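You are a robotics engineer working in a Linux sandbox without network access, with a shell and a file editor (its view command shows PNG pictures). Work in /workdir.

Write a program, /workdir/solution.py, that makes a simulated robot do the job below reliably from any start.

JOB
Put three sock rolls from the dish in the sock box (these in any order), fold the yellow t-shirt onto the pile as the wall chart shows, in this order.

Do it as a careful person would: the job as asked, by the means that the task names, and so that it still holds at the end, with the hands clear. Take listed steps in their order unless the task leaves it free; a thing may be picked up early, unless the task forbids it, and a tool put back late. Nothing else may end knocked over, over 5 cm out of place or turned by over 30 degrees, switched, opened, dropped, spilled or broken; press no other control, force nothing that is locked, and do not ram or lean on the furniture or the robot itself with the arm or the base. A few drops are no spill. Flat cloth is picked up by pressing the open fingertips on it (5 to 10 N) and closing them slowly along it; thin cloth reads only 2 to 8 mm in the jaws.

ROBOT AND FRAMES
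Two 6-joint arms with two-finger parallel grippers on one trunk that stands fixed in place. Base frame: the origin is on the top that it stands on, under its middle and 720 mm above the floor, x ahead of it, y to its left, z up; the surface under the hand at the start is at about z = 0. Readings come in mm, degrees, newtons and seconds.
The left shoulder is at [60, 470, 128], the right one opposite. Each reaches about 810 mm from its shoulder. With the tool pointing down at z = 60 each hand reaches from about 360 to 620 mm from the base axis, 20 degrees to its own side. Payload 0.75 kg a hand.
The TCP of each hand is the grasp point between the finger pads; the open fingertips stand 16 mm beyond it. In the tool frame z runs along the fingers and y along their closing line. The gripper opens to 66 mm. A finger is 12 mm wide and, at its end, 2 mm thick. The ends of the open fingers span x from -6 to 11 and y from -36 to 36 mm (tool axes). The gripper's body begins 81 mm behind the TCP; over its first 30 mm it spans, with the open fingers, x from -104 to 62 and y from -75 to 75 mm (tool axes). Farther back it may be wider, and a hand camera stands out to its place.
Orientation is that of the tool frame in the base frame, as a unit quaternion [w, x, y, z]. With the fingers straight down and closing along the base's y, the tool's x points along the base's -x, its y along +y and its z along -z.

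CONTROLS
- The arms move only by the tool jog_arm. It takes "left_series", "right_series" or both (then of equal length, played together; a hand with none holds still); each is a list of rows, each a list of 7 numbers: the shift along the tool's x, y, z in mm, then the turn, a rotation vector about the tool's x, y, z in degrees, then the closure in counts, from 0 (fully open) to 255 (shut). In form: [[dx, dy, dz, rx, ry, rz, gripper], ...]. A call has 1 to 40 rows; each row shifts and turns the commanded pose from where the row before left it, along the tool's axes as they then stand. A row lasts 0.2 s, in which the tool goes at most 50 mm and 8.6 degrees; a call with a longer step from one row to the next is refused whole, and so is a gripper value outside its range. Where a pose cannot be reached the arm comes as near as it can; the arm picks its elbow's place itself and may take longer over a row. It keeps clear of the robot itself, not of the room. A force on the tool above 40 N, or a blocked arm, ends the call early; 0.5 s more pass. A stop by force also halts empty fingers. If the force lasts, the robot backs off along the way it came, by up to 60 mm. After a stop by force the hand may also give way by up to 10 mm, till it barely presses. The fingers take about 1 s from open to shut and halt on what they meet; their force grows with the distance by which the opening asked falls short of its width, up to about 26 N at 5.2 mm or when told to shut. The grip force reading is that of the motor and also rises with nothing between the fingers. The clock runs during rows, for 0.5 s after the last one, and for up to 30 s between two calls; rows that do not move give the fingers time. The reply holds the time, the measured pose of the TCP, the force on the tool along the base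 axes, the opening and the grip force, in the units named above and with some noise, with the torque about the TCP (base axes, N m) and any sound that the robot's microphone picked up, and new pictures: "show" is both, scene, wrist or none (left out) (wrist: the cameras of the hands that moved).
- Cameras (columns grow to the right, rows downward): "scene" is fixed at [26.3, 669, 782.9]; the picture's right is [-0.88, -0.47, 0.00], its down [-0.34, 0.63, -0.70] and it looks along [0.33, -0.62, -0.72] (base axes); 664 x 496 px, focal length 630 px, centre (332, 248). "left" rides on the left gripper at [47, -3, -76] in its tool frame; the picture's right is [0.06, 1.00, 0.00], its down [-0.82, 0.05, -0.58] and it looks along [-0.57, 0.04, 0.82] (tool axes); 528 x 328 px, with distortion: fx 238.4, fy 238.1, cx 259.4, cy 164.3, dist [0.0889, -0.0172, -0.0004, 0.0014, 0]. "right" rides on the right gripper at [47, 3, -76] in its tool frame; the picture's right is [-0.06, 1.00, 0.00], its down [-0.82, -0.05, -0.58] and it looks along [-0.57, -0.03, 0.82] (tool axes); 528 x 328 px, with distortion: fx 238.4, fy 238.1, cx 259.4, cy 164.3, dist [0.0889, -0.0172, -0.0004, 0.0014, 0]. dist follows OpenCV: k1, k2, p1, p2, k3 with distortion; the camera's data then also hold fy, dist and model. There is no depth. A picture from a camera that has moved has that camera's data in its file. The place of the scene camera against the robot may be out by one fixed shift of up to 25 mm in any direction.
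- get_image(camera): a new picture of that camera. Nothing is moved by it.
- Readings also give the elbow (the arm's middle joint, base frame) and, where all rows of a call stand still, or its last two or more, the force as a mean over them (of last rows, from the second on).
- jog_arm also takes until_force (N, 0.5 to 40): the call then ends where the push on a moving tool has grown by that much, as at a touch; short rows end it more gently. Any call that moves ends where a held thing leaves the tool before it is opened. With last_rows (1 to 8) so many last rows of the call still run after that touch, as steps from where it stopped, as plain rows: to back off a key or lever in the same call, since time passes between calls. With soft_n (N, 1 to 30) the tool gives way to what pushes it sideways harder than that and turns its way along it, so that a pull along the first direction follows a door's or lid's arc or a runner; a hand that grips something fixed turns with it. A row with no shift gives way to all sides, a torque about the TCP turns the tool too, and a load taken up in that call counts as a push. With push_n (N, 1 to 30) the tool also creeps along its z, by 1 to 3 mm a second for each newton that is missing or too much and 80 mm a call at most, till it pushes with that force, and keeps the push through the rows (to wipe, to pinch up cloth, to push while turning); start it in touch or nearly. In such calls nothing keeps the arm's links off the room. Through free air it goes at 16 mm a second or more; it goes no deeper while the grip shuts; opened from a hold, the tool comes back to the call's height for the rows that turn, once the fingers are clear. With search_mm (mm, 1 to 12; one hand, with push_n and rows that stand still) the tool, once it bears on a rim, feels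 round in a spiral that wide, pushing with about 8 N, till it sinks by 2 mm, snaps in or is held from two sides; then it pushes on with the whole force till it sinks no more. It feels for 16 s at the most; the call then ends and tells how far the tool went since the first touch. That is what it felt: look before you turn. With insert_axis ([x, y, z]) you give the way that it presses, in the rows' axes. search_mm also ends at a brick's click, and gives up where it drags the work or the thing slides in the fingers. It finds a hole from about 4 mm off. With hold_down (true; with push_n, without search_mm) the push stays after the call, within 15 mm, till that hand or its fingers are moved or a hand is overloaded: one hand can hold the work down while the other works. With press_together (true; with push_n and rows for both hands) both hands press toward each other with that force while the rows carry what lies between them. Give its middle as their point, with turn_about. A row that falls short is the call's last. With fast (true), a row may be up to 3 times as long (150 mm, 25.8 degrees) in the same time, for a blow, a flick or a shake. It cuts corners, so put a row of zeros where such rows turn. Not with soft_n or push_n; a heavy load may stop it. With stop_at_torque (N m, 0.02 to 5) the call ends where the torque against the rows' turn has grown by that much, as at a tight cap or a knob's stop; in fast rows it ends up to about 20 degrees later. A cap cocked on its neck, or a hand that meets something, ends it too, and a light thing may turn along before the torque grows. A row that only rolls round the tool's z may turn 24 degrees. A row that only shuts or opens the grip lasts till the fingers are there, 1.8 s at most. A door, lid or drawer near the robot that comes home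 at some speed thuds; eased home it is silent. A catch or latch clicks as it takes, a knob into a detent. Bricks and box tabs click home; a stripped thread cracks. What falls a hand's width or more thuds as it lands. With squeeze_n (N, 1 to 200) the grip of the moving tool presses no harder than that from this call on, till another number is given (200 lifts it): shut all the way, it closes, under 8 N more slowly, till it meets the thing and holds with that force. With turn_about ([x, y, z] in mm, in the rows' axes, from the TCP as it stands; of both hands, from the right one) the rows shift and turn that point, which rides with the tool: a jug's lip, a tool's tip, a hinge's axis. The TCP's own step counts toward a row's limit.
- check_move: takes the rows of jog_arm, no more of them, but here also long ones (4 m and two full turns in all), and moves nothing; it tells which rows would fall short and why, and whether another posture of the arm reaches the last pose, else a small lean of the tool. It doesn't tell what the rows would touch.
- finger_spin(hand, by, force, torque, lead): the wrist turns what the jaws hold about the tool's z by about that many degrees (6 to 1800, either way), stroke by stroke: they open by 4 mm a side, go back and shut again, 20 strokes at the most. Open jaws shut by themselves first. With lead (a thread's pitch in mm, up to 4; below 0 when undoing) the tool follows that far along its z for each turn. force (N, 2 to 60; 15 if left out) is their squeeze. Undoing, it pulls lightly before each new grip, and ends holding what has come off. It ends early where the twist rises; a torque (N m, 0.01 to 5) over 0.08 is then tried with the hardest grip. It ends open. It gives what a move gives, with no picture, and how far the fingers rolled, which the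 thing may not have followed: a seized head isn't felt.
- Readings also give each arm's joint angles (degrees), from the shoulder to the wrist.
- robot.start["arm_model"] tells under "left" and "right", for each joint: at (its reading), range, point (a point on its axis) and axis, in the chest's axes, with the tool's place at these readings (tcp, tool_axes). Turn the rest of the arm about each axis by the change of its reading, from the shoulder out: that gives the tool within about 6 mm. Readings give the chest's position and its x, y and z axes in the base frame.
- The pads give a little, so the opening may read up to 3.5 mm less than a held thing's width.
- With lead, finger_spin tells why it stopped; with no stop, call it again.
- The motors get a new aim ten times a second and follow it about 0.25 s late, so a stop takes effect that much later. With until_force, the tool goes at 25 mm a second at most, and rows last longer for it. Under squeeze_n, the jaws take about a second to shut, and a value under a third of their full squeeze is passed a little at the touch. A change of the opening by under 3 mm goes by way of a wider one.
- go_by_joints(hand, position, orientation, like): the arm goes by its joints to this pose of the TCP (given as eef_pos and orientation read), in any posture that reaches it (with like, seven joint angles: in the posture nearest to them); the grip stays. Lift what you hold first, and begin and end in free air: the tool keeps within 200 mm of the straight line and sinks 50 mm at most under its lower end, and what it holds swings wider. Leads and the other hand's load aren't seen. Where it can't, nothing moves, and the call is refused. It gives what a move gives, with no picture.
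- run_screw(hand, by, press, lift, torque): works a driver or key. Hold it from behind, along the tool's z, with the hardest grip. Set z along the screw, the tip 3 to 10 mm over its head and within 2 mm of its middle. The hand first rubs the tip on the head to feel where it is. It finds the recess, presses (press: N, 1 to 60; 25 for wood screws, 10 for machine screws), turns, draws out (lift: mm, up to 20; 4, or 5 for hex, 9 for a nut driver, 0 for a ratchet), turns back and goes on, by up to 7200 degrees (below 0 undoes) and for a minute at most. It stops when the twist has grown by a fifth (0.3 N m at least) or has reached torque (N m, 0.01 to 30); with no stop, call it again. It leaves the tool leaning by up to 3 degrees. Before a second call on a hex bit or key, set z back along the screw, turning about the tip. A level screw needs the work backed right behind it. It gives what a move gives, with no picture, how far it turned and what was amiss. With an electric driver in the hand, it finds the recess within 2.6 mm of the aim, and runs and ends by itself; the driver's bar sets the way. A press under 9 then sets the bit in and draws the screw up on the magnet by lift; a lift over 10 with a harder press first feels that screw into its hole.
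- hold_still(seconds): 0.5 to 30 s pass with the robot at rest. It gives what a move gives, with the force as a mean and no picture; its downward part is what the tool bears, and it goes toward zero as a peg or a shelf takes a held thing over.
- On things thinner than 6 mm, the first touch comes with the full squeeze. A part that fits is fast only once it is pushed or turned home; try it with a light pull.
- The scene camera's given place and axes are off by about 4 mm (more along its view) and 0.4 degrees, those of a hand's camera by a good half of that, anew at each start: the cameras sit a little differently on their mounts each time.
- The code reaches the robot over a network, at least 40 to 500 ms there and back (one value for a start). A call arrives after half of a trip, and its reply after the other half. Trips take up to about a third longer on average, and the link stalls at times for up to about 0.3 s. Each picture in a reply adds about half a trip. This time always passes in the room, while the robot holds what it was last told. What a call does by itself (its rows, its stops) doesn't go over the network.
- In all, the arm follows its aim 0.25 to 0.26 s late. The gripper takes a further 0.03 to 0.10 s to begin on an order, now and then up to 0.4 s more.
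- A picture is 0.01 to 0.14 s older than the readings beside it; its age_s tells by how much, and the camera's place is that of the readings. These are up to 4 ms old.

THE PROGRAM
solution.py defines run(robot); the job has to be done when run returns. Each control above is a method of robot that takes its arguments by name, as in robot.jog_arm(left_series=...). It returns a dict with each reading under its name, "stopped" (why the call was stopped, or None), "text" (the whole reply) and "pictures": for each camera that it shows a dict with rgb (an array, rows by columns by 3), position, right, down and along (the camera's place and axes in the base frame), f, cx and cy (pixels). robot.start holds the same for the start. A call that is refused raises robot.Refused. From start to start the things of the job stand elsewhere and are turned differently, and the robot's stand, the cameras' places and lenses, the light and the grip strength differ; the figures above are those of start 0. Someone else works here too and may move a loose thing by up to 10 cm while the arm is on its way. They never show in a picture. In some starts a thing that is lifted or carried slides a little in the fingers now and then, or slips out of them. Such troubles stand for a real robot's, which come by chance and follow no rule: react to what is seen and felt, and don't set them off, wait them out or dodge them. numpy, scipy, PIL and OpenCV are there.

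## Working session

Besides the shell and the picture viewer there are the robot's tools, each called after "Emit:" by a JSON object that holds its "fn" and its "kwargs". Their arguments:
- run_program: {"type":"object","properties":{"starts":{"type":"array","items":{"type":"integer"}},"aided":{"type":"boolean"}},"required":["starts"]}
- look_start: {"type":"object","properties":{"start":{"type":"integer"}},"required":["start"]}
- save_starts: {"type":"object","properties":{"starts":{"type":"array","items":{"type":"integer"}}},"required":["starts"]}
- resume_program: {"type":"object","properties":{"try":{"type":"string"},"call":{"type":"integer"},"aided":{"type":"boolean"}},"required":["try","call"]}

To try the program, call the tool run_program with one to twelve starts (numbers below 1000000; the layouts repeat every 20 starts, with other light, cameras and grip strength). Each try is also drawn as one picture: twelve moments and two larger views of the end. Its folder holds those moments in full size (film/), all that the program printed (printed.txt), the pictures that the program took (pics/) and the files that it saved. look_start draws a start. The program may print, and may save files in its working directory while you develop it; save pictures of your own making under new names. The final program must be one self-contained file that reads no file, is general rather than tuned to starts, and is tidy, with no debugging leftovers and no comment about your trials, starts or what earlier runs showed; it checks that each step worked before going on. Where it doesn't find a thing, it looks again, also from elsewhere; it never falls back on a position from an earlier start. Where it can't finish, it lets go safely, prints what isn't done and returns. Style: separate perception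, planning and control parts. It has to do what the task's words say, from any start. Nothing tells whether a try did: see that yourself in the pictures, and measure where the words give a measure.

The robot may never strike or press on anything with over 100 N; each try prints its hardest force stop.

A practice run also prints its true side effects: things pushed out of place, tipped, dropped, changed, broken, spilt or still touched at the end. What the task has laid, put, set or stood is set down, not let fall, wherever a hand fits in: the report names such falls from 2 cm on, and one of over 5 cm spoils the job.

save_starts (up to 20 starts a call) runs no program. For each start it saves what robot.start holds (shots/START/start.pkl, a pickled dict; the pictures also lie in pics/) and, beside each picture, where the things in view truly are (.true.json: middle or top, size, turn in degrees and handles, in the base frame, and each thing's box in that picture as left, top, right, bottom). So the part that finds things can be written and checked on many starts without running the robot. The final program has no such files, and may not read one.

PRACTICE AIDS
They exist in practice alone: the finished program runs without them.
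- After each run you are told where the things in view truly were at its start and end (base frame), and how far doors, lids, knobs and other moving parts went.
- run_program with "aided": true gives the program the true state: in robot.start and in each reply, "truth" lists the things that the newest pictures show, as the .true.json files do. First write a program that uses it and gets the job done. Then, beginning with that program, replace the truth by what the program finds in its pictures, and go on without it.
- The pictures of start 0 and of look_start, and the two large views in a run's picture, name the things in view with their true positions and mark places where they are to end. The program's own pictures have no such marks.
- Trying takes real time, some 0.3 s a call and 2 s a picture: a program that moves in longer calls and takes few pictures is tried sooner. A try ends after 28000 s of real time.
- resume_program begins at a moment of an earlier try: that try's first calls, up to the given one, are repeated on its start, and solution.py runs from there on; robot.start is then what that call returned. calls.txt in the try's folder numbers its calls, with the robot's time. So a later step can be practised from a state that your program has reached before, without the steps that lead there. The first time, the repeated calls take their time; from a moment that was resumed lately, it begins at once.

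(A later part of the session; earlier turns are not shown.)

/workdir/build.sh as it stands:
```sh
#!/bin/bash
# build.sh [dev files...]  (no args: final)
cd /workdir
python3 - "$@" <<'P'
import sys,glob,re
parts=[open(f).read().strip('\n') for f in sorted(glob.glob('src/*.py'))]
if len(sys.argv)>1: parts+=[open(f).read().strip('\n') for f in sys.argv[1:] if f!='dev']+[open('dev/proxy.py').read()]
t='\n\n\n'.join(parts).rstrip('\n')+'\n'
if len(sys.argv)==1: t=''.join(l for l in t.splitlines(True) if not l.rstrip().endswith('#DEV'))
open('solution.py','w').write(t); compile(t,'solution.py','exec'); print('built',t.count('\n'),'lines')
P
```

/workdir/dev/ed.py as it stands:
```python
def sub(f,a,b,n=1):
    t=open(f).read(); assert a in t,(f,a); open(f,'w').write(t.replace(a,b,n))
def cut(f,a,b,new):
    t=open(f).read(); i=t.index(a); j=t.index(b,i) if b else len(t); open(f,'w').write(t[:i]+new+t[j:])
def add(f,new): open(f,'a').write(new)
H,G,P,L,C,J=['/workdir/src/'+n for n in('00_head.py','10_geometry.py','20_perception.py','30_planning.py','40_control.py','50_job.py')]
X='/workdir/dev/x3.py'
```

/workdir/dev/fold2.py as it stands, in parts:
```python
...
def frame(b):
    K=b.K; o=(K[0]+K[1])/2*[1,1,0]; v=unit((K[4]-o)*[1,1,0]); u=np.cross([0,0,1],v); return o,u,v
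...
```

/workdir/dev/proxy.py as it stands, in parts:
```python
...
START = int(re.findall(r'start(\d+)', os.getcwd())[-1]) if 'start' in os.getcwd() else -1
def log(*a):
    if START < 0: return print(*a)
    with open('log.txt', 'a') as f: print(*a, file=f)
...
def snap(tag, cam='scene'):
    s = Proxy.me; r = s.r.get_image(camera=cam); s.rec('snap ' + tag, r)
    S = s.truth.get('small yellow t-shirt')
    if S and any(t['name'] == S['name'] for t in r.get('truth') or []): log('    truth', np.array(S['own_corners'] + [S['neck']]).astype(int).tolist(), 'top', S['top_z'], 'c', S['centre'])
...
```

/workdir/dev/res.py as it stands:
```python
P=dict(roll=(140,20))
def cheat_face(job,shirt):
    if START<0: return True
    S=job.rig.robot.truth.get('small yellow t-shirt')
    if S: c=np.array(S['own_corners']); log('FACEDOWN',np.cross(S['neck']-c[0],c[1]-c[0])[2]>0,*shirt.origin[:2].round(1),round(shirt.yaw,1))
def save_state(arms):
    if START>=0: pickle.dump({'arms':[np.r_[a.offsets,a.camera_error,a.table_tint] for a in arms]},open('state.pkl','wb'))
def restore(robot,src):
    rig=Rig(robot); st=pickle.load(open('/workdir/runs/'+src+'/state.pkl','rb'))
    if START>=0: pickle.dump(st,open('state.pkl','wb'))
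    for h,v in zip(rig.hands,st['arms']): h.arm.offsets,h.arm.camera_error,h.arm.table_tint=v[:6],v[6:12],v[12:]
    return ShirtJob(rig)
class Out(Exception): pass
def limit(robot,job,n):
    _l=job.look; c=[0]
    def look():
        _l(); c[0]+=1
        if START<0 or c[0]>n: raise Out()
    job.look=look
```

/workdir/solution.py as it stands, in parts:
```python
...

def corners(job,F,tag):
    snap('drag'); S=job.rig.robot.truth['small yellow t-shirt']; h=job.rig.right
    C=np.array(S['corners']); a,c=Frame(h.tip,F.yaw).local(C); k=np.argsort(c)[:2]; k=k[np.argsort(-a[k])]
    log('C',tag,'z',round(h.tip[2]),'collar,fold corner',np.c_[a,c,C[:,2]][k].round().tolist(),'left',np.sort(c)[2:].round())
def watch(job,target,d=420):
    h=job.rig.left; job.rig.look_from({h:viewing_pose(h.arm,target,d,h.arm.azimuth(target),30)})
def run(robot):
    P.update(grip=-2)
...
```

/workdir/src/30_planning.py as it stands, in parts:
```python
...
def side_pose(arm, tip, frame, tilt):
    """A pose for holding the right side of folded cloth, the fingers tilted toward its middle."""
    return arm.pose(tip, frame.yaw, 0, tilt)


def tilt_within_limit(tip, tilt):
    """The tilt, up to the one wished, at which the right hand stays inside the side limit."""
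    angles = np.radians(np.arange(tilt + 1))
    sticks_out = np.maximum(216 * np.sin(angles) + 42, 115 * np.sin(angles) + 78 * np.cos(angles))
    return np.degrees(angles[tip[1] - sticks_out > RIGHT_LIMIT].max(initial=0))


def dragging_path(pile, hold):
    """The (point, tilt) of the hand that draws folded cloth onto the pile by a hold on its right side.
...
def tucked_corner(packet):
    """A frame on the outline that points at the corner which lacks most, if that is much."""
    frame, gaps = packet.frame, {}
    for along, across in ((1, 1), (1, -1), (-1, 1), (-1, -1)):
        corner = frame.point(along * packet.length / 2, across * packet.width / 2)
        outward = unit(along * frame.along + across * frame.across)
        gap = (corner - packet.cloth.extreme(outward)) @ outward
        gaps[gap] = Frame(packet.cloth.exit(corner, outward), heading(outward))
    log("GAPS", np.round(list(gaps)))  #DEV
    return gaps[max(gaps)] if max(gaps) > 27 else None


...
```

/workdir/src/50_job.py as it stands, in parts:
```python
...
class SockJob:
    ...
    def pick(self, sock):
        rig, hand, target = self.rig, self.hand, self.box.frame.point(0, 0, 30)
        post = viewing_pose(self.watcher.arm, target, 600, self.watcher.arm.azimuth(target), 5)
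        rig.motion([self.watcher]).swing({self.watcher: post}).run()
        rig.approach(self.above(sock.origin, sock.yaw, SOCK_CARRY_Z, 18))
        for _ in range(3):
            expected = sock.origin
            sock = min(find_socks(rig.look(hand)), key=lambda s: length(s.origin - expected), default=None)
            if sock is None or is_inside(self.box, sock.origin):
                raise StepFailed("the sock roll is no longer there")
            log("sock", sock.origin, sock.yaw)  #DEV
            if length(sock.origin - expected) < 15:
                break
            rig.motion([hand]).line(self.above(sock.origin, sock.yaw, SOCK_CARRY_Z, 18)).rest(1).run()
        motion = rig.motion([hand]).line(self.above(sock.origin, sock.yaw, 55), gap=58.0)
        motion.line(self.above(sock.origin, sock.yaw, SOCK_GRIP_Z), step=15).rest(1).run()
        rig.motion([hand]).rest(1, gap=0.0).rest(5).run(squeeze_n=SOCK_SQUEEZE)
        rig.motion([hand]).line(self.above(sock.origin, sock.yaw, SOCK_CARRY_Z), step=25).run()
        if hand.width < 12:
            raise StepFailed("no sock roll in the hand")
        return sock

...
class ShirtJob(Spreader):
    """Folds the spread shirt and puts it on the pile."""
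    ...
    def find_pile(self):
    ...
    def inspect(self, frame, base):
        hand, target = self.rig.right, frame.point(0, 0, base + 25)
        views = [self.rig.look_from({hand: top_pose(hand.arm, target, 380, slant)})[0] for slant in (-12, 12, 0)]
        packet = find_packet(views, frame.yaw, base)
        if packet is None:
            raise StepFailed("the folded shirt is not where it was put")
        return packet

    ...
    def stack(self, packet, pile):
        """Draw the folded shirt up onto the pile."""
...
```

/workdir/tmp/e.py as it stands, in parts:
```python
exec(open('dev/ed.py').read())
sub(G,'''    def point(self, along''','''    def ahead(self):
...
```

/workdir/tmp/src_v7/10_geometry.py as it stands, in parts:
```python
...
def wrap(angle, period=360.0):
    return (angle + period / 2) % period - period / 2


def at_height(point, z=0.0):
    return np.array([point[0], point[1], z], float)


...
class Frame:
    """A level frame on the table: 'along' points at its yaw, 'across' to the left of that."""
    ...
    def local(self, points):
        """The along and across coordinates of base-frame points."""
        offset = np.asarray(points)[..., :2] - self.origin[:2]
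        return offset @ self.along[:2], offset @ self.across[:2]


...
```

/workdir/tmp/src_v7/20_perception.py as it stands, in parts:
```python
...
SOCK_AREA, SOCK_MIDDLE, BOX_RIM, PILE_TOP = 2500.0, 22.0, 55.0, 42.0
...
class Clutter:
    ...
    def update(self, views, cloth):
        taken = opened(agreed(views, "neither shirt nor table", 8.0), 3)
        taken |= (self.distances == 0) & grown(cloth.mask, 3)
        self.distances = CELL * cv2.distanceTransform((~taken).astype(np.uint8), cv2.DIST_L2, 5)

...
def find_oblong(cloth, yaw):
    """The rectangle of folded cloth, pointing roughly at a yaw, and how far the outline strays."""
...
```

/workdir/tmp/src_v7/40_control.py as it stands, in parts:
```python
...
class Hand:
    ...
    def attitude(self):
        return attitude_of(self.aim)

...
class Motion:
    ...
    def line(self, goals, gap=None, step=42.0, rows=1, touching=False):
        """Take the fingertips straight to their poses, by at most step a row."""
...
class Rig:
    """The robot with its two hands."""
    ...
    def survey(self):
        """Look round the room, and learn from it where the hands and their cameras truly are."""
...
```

View /workdir/tmp/m.png

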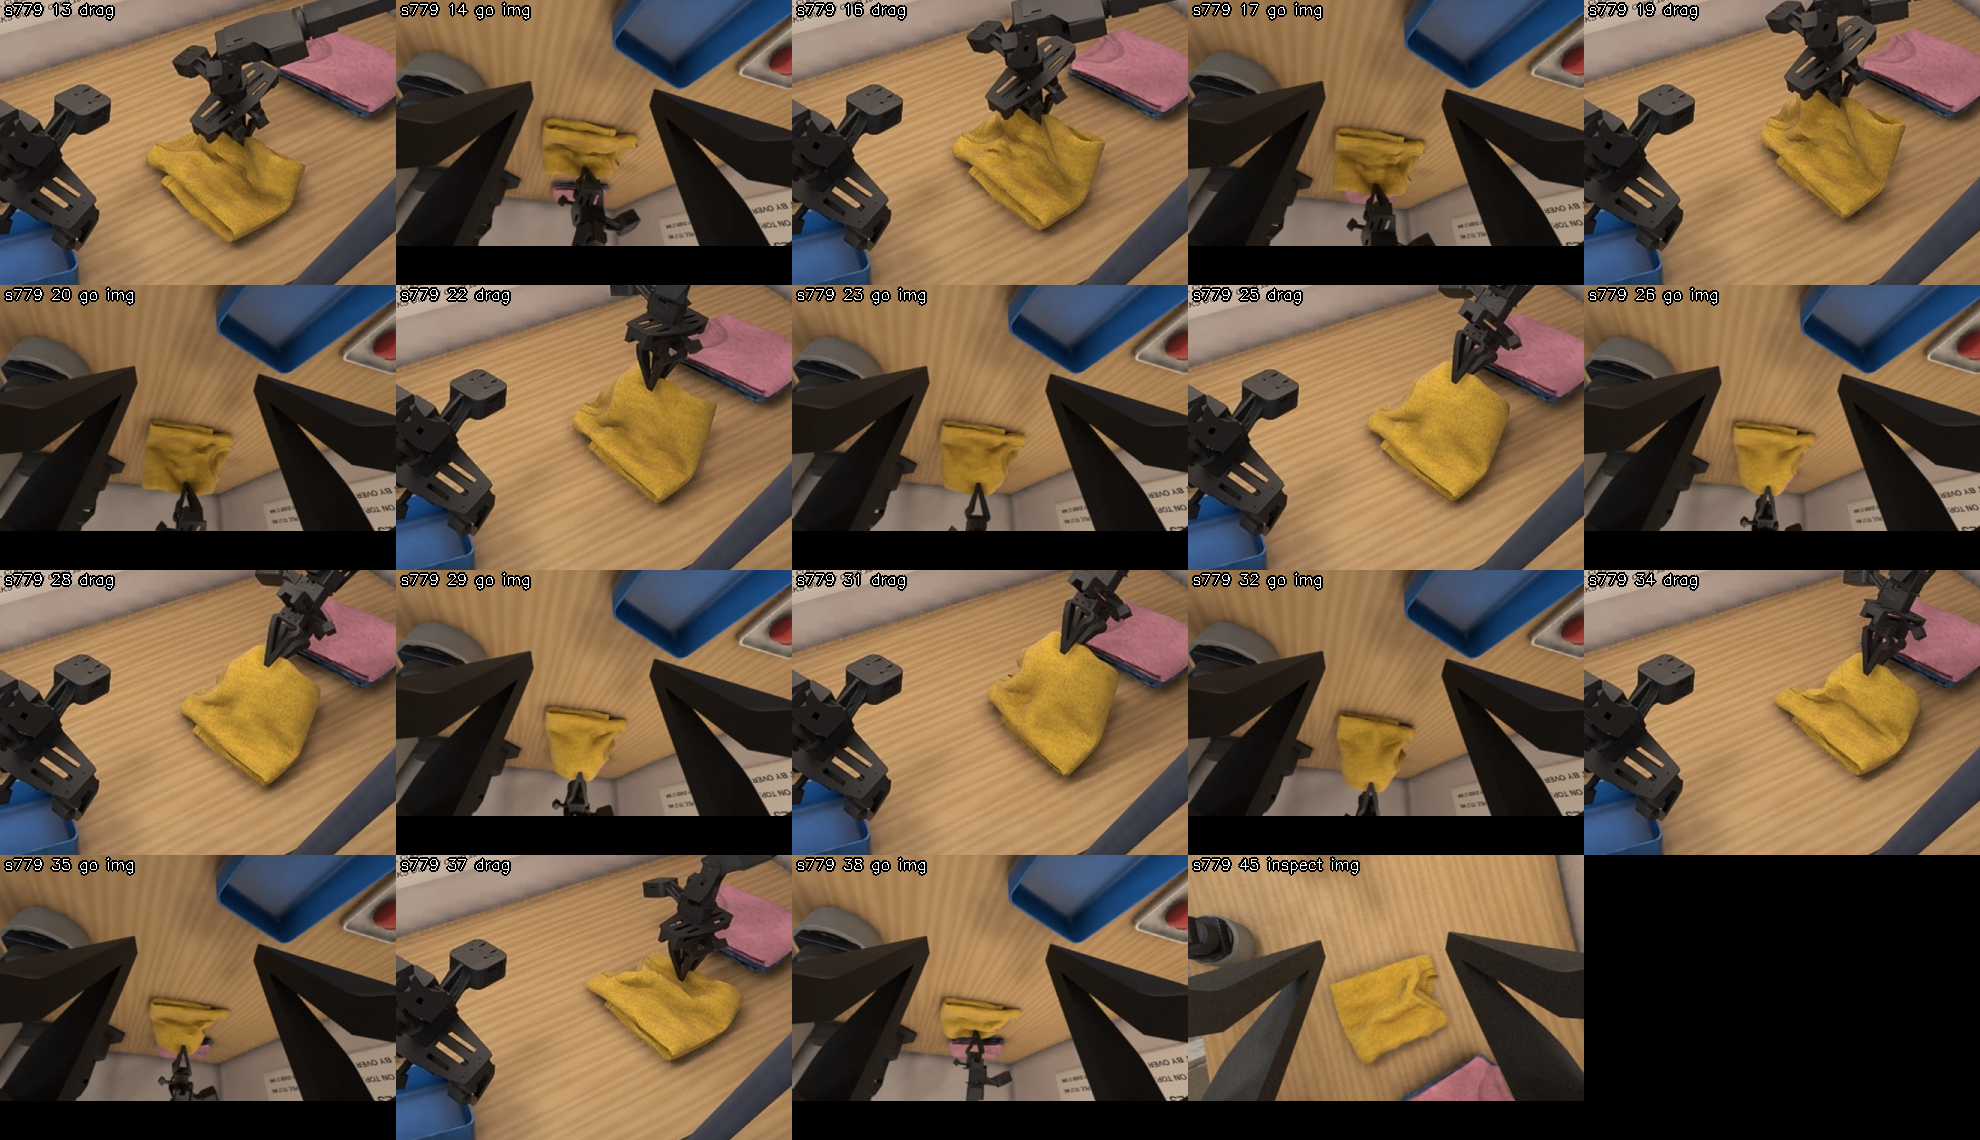

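```bash
cd /workdir && python3 - <<'E'
exec(open('dev/ed.py').read())
sub(J,"""        motion = rig.motion([hand])
        for tip, tilt in dragging_path(pile, frame.local(hand.tip)):
            motion.line({hand: side_pose(hand.arm, tip, pile, tilt_within_limit(tip, tilt))}, step=22)
""","""        curled = side_pose(hand.arm, at_height(hand.tip, 50) - 10 * frame.across, frame, P['curl'])
        motion = rig.motion([hand]).line({hand: curled})
        for tip, tilt in dragging_path(pile, frame.local(hand.tip)):
            motion.line({hand: side_pose(hand.arm, tip, pile, tilt_within_limit(tip, tilt))}, step=22)
            if P.get('watch'): motion.run(); corners(self, pile, tilt); motion = rig.motion([hand])  #DEV
""")
add('dev/res.py','''
def corners(job,F,tag):
    snap('drag'); S=job.rig.robot.truth.get('small yellow t-shirt'); h=job.rig.right
    if not S: return
    C=np.array(S['corners']); a,c=Frame(h.tip,F.yaw).local(C); k=np.argsort(c)[:2]; k=k[np.argsort(-a[k])]
    log('C',round(h.attitude[2]),'z',round(h.tip[2]),'collar,fold corner',np.c_[a,c,C[:,2]][k].round().tolist(),'left',np.sort(c)[2:].round(),job.rig.robot.truth['folded pink t-shirt']['centre'])
''')
E
cat > dev/x12.py <<'E'
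def run(robot):
    c=-20; P.update(grip=-2,curl=c,watch=1,path=[(255,65,c),(215,100,c),(125,108,c),(45,100,c),(14,82,-5),(0,66,20)])
    job=restore(robot,'022_start779'); job.look(); F=find_oblong(job.cloth,0)[0].frame
    packet,pile=job.inspect(F,0),job.find_pile(); job.stack(packet,pile)
    packet=job.inspect(pile.frame,PILE_TOP); tucked_corner(packet)
    log("RESULT", np.array([*pile.frame.local(packet.frame.origin), wrap(packet.frame.yaw - pile.frame.yaw), packet.bare])); snap('end')
E
./build.sh dev/res.py dev/x12.py
```

```text
built 1870 lines
```

Emit:
{"fn": "resume_program", "kwargs": {"try": "022_start779", "call": 130, "aided": true}}

```text
start 779: the program ran to its end; ended at 284 s after 39 calls; force stops 0; side effects: none; picture: runs/028_start779/film.png
truly, at the start (base frame, mm): sock roll middle [448.0, 328.0, 22.0], turned -84.0 degrees; sock box top [275.0, 291.0, 4.0], turned -99.0 degrees; sock roll middle [455.0, 256.0, 22.0], turned -77.0 degrees; sock roll middle [441.0, 400.0, 22.0], turned -91.0 degrees; small yellow t-shirt middle [282.0, -69.0, 32.0], its own corners (two of the hem, then the upper outer ends) [[361.0, -65.0, 1.0], [289.0, -73.0, 1.0], [233.0, 29.0, 1.0], [337.0, -146.0, 1.0]], the middle of its top edge [198.0, -47.0, 5.0], 20% lying open; folded pink t-shirt middle [405.0, -439.0, 31.0], turned -71.0 degrees; folded blue t-shirt middle [419.0, -440.0, 10.0], turned -74.0 degrees; sock box middle [275.0, 291.0, 28.0], turned -99.0 degrees; dish middle [448.0, 328.0, 8.0], turned -84.0 degrees
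truly, at the end (base frame, mm): sock roll middle [448.0, 328.0, 22.0], turned -84.0 degrees; sock box top [275.0, 291.0, 4.0], turned -99.0 degrees; sock roll middle [455.0, 256.0, 22.0], turned -77.0 degrees; sock roll middle [441.0, 400.0, 22.0], turned -91.0 degrees; small yellow t-shirt middle [396.0, -443.0, 55.0], its own corners (two of the hem, then the upper outer ends) [[443.0, -389.0, 47.0], [450.0, -451.0, 49.0], [434.0, -501.0, 53.0], [393.0, -388.0, 51.0]], the middle of its top edge [514.0, -408.0, 43.0], 29% lying open; folded pink t-shirt middle [407.0, -442.0, 31.0], turned -70.0 degrees; folded blue t-shirt middle [419.0, -440.0, 10.0], turned -74.0 degrees
```

```bash
cd /workdir; grep -E "^(C |SCOOP|PACKET|GAPS|RESULT|Trace|.*Error)" runs/028_start779/log.txt; python3 dev/show.py '028_*' 4 0.9 'cropp:snap (drag|end)' 'pile:inspect img:-1:'
```

```text
PACKET 0 [231.9 178.8  10.7  95.9  47.9  26.4   3.2  -6. ]
SCOOP 7.6 [  2.  -66.2]
C 0 z 62 collar,fold corner [[86.0, -49.0, 44.0], [-97.0, -32.0, 60.0]] left [106. 131.] [405.0, -439.0, 31.0]
C 0 z 96 collar,fold corner [[83.0, -55.0, 80.0], [-89.0, -45.0, 91.0]] left [ 88. 105.] [405.0, -439.0, 31.0]
C 0 z 105 collar,fold corner [[84.0, -51.0, 85.0], [-90.0, -39.0, 92.0]] left [ 88. 120.] [405.0, -439.0, 31.0]
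C 0 z 95 collar,fold corner [[80.0, -42.0, 64.0], [-95.0, -29.0, 79.0]] left [136. 149.] [407.0, -442.0, 31.0]
C 0 z 77 collar,fold corner [[92.0, -32.0, 49.0], [-99.0, -24.0, 68.0]] left [146. 157.] [407.0, -442.0, 31.0]
C 20 z 63 collar,fold corner [[93.0, -24.0, 43.0], [-103.0, -18.0, 68.0]] left [152. 166.] [407.0, -442.0, 31.0]
PACKET 42.0 [226.9 182.3   8.7  97.9  53.4  27.3   2.7   4. ]
GAPS [11. 26.  2.  9.]
RESULT [ 2.9 -1.1 -2.2  0. ]
8
```

View /workdir/tmp/m.png

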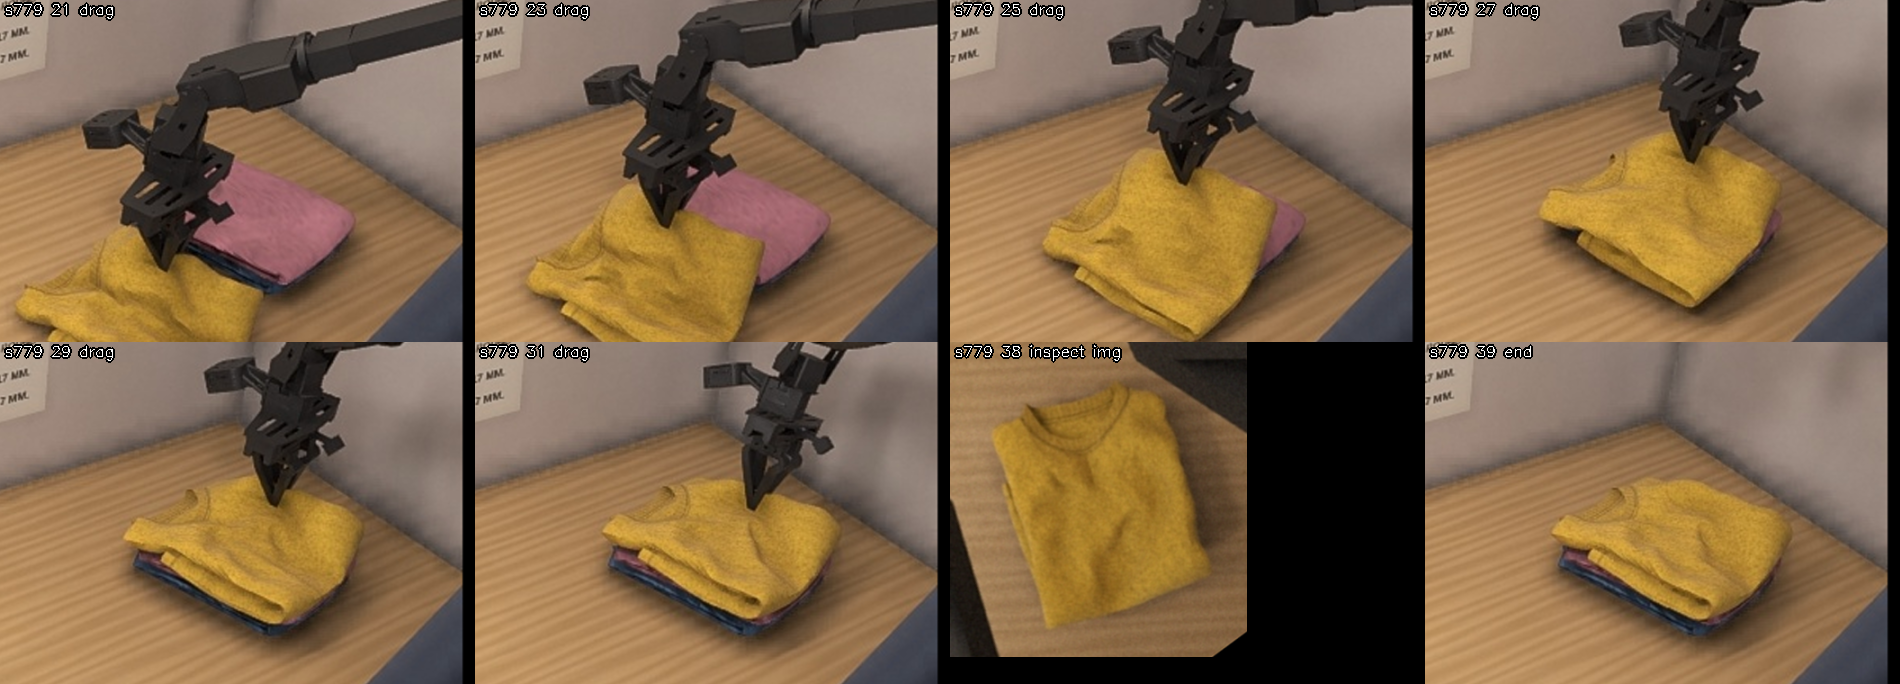

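```bash
cd /workdir && python3 - <<'E'
exec(open('dev/ed.py').read())
sub(L,"RIGHT_LIMIT].max(initial=0))","RIGHT_LIMIT].max(initial=0)) if tilt > 0 else tilt")
sub('dev/x12.py',"c=-20;","c=-26;")
sub('dev/x12.py',"[(255,65,c),(215,100,c),(125,108,c),(45,100,c),(14,82,-5),(0,66,20)]","[(265,80,c),(225,102,c),(125,112,c),(45,104,c),(14,80,-10),(0,66,22)]")
E
./build.sh dev/res.py dev/x12.py
```

```text
built 1870 lines
```

Emit:
{"fn": "resume_program", "kwargs": {"try": "022_start779", "call": 130, "aided": true}}

```text
start 779: the program ran to its end; ended at 285 s after 39 calls; force stops 0; side effects: none; picture: runs/029_start779/film.png
truly, at the start (base frame, mm): sock roll middle [448.0, 328.0, 22.0], turned -84.0 degrees; sock box top [275.0, 291.0, 4.0], turned -99.0 degrees; sock roll middle [455.0, 256.0, 22.0], turned -77.0 degrees; sock roll middle [441.0, 400.0, 22.0], turned -91.0 degrees; small yellow t-shirt middle [282.0, -69.0, 32.0], its own corners (two of the hem, then the upper outer ends) [[361.0, -65.0, 1.0], [289.0, -73.0, 1.0], [233.0, 29.0, 1.0], [337.0, -146.0, 1.0]], the middle of its top edge [198.0, -47.0, 5.0], 20% lying open; folded pink t-shirt middle [405.0, -439.0, 31.0], turned -71.0 degrees; folded blue t-shirt middle [419.0, -440.0, 10.0], turned -74.0 degrees; sock box middle [275.0, 291.0, 28.0], turned -99.0 degrees; dish middle [448.0, 328.0, 8.0], turned -84.0 degrees
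truly, at the end (base frame, mm): sock roll middle [448.0, 328.0, 22.0], turned -84.0 degrees; sock box top [275.0, 291.0, 4.0], turned -99.0 degrees; sock roll middle [455.0, 256.0, 22.0], turned -77.0 degrees; sock roll middle [441.0, 400.0, 22.0], turned -91.0 degrees; small yellow t-shirt middle [394.0, -442.0, 56.0], its own corners (two of the hem, then the upper outer ends) [[438.0, -381.0, 47.0], [450.0, -452.0, 49.0], [434.0, -502.0, 53.0], [390.0, -385.0, 52.0]], the middle of its top edge [509.0, -405.0, 43.0], 29% lying open; folded pink t-shirt middle [406.0, -440.0, 31.0], turned -71.0 degrees; folded blue t-shirt middle [419.0, -440.0, 10.0], turned -74.0 degrees
```

```bash
cd /workdir; grep -E "^(C |SCOOP|PACKET|GAPS|RESULT|Trace|.*Error)" runs/029_start779/log.txt; python3 dev/show.py '029_*' 4 0.9 'cropp:snap (drag|end)' 'pile:inspect img:-1:'
```

```text
PACKET 0 [232.9 178.8  10.5  95.6  48.   27.9   2.8  -6. ]
SCOOP 7.1 [  2.1 -65.9]
C -26 z 77 collar,fold corner [[115.0, -27.0, 54.0], [-99.0, -19.0, 77.0]] left [ 84. 117.] [405.0, -439.0, 31.0]
C -26 z 100 collar,fold corner [[114.0, -26.0, 73.0], [-100.0, -20.0, 100.0]] left [70. 96.] [405.0, -439.0, 31.0]
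C -26 z 109 collar,fold corner [[92.0, -44.0, 107.0], [-99.0, -16.0, 117.0]] left [ 85. 116.] [405.0, -439.0, 31.0]
C -26 z 101 collar,fold corner [[90.0, -37.0, 92.0], [-98.0, -15.0, 107.0]] left [137. 138.] [406.0, -440.0, 31.0]
C -10 z 75 collar,fold corner [[89.0, -32.0, 53.0], [-99.0, -19.0, 79.0]] left [152. 156.] [406.0, -440.0, 31.0]
C 22 z 62 collar,fold corner [[95.0, -21.0, 44.0], [-104.0, -16.0, 66.0]] left [155. 166.] [406.0, -440.0, 31.0]
PACKET 42.0 [224.7 182.    8.4  97.9  56.2  30.    3.    4. ]
GAPS [14. 20.  2.  7.]
RESULT [ 1.2  0.4 -0.5  0. ]
8
```

View /workdir/tmp/m.png

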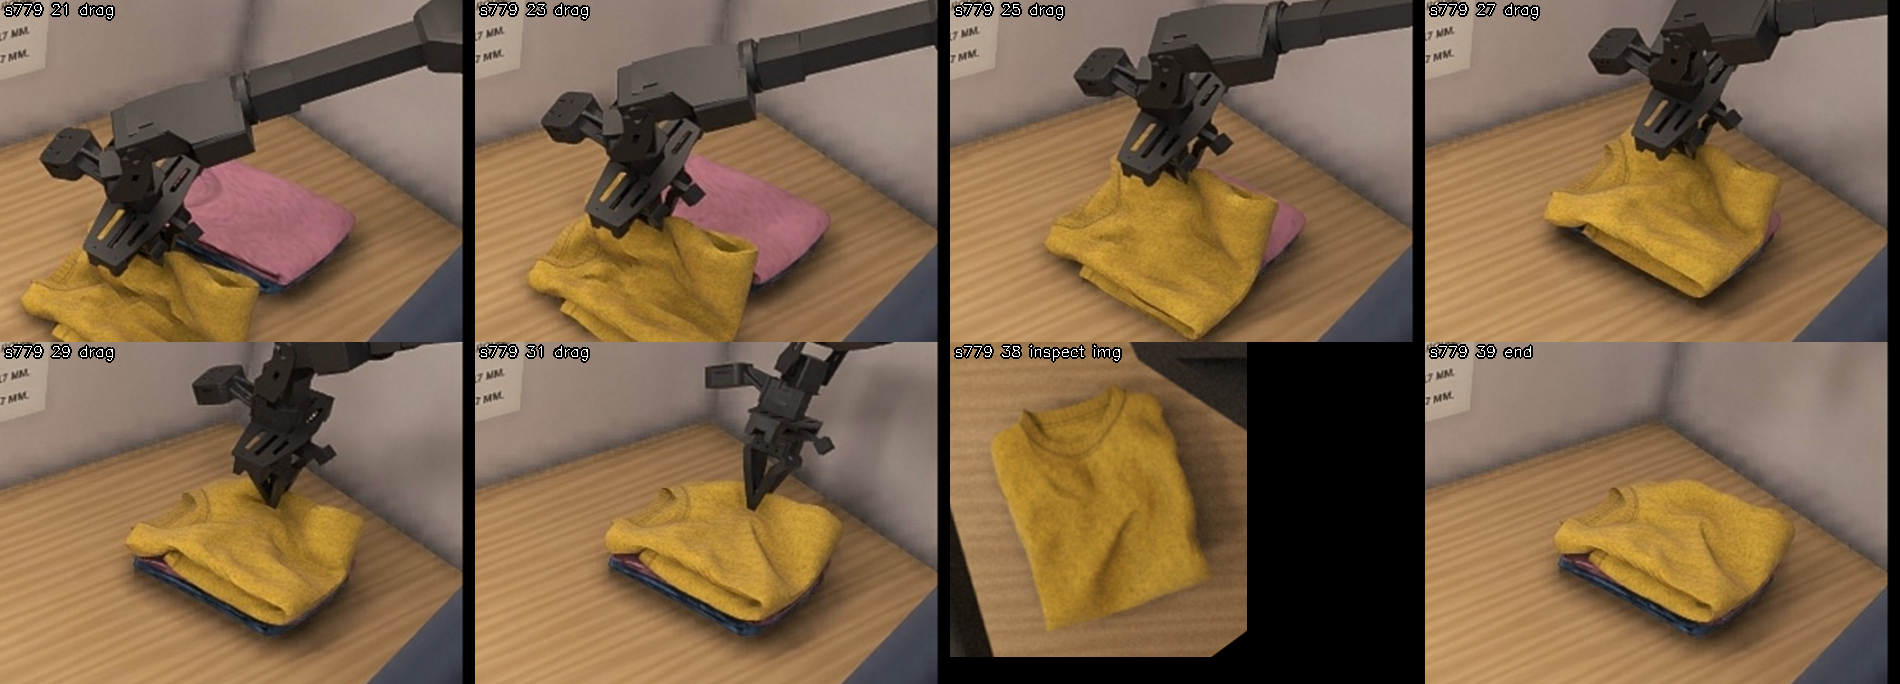

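```bash
cd /workdir && python3 - <<'E'
exec(open('dev/ed.py').read())
sub(L,"max(gaps) > 27","max(gaps) > 33")
E
cat > dev/x11.py <<'E'
def path(c,e): return [(265,82,c),(225,102,c)]+{'late':[(125,112,c),(45,104,c),(14,80,c/3),(0,66,22)],'early':[(135,112,c),(75,104,c),(42,82,c/3),(20,70,25),(0,66,25)]}[e]
def run(robot):
    k=abs(START)//20; c,e=[(-12,'late'),(-24,'late'),(-12,'early'),(-24,'early')][k%4]; P.update(grip=-2,curl=c,path=path(c,e)); log('P',0,c,e)
    rig=Rig(robot); rig.survey(); job=ShirtJob(rig); job.out_of_time=True
    if START>=0: limit(robot,job,11)
    try: job.run()
    except (StepFailed,Out) as t: print(t)
E
./build.sh dev/res.py dev/x11.py && python3 dev/fake.py 2>&1 | tail -2 | cut -c1-200
```

```text
built 1871 lines
it is off the pile's edges
3 piled sim 437.5999999999999 cpu 5.173714637756348
```

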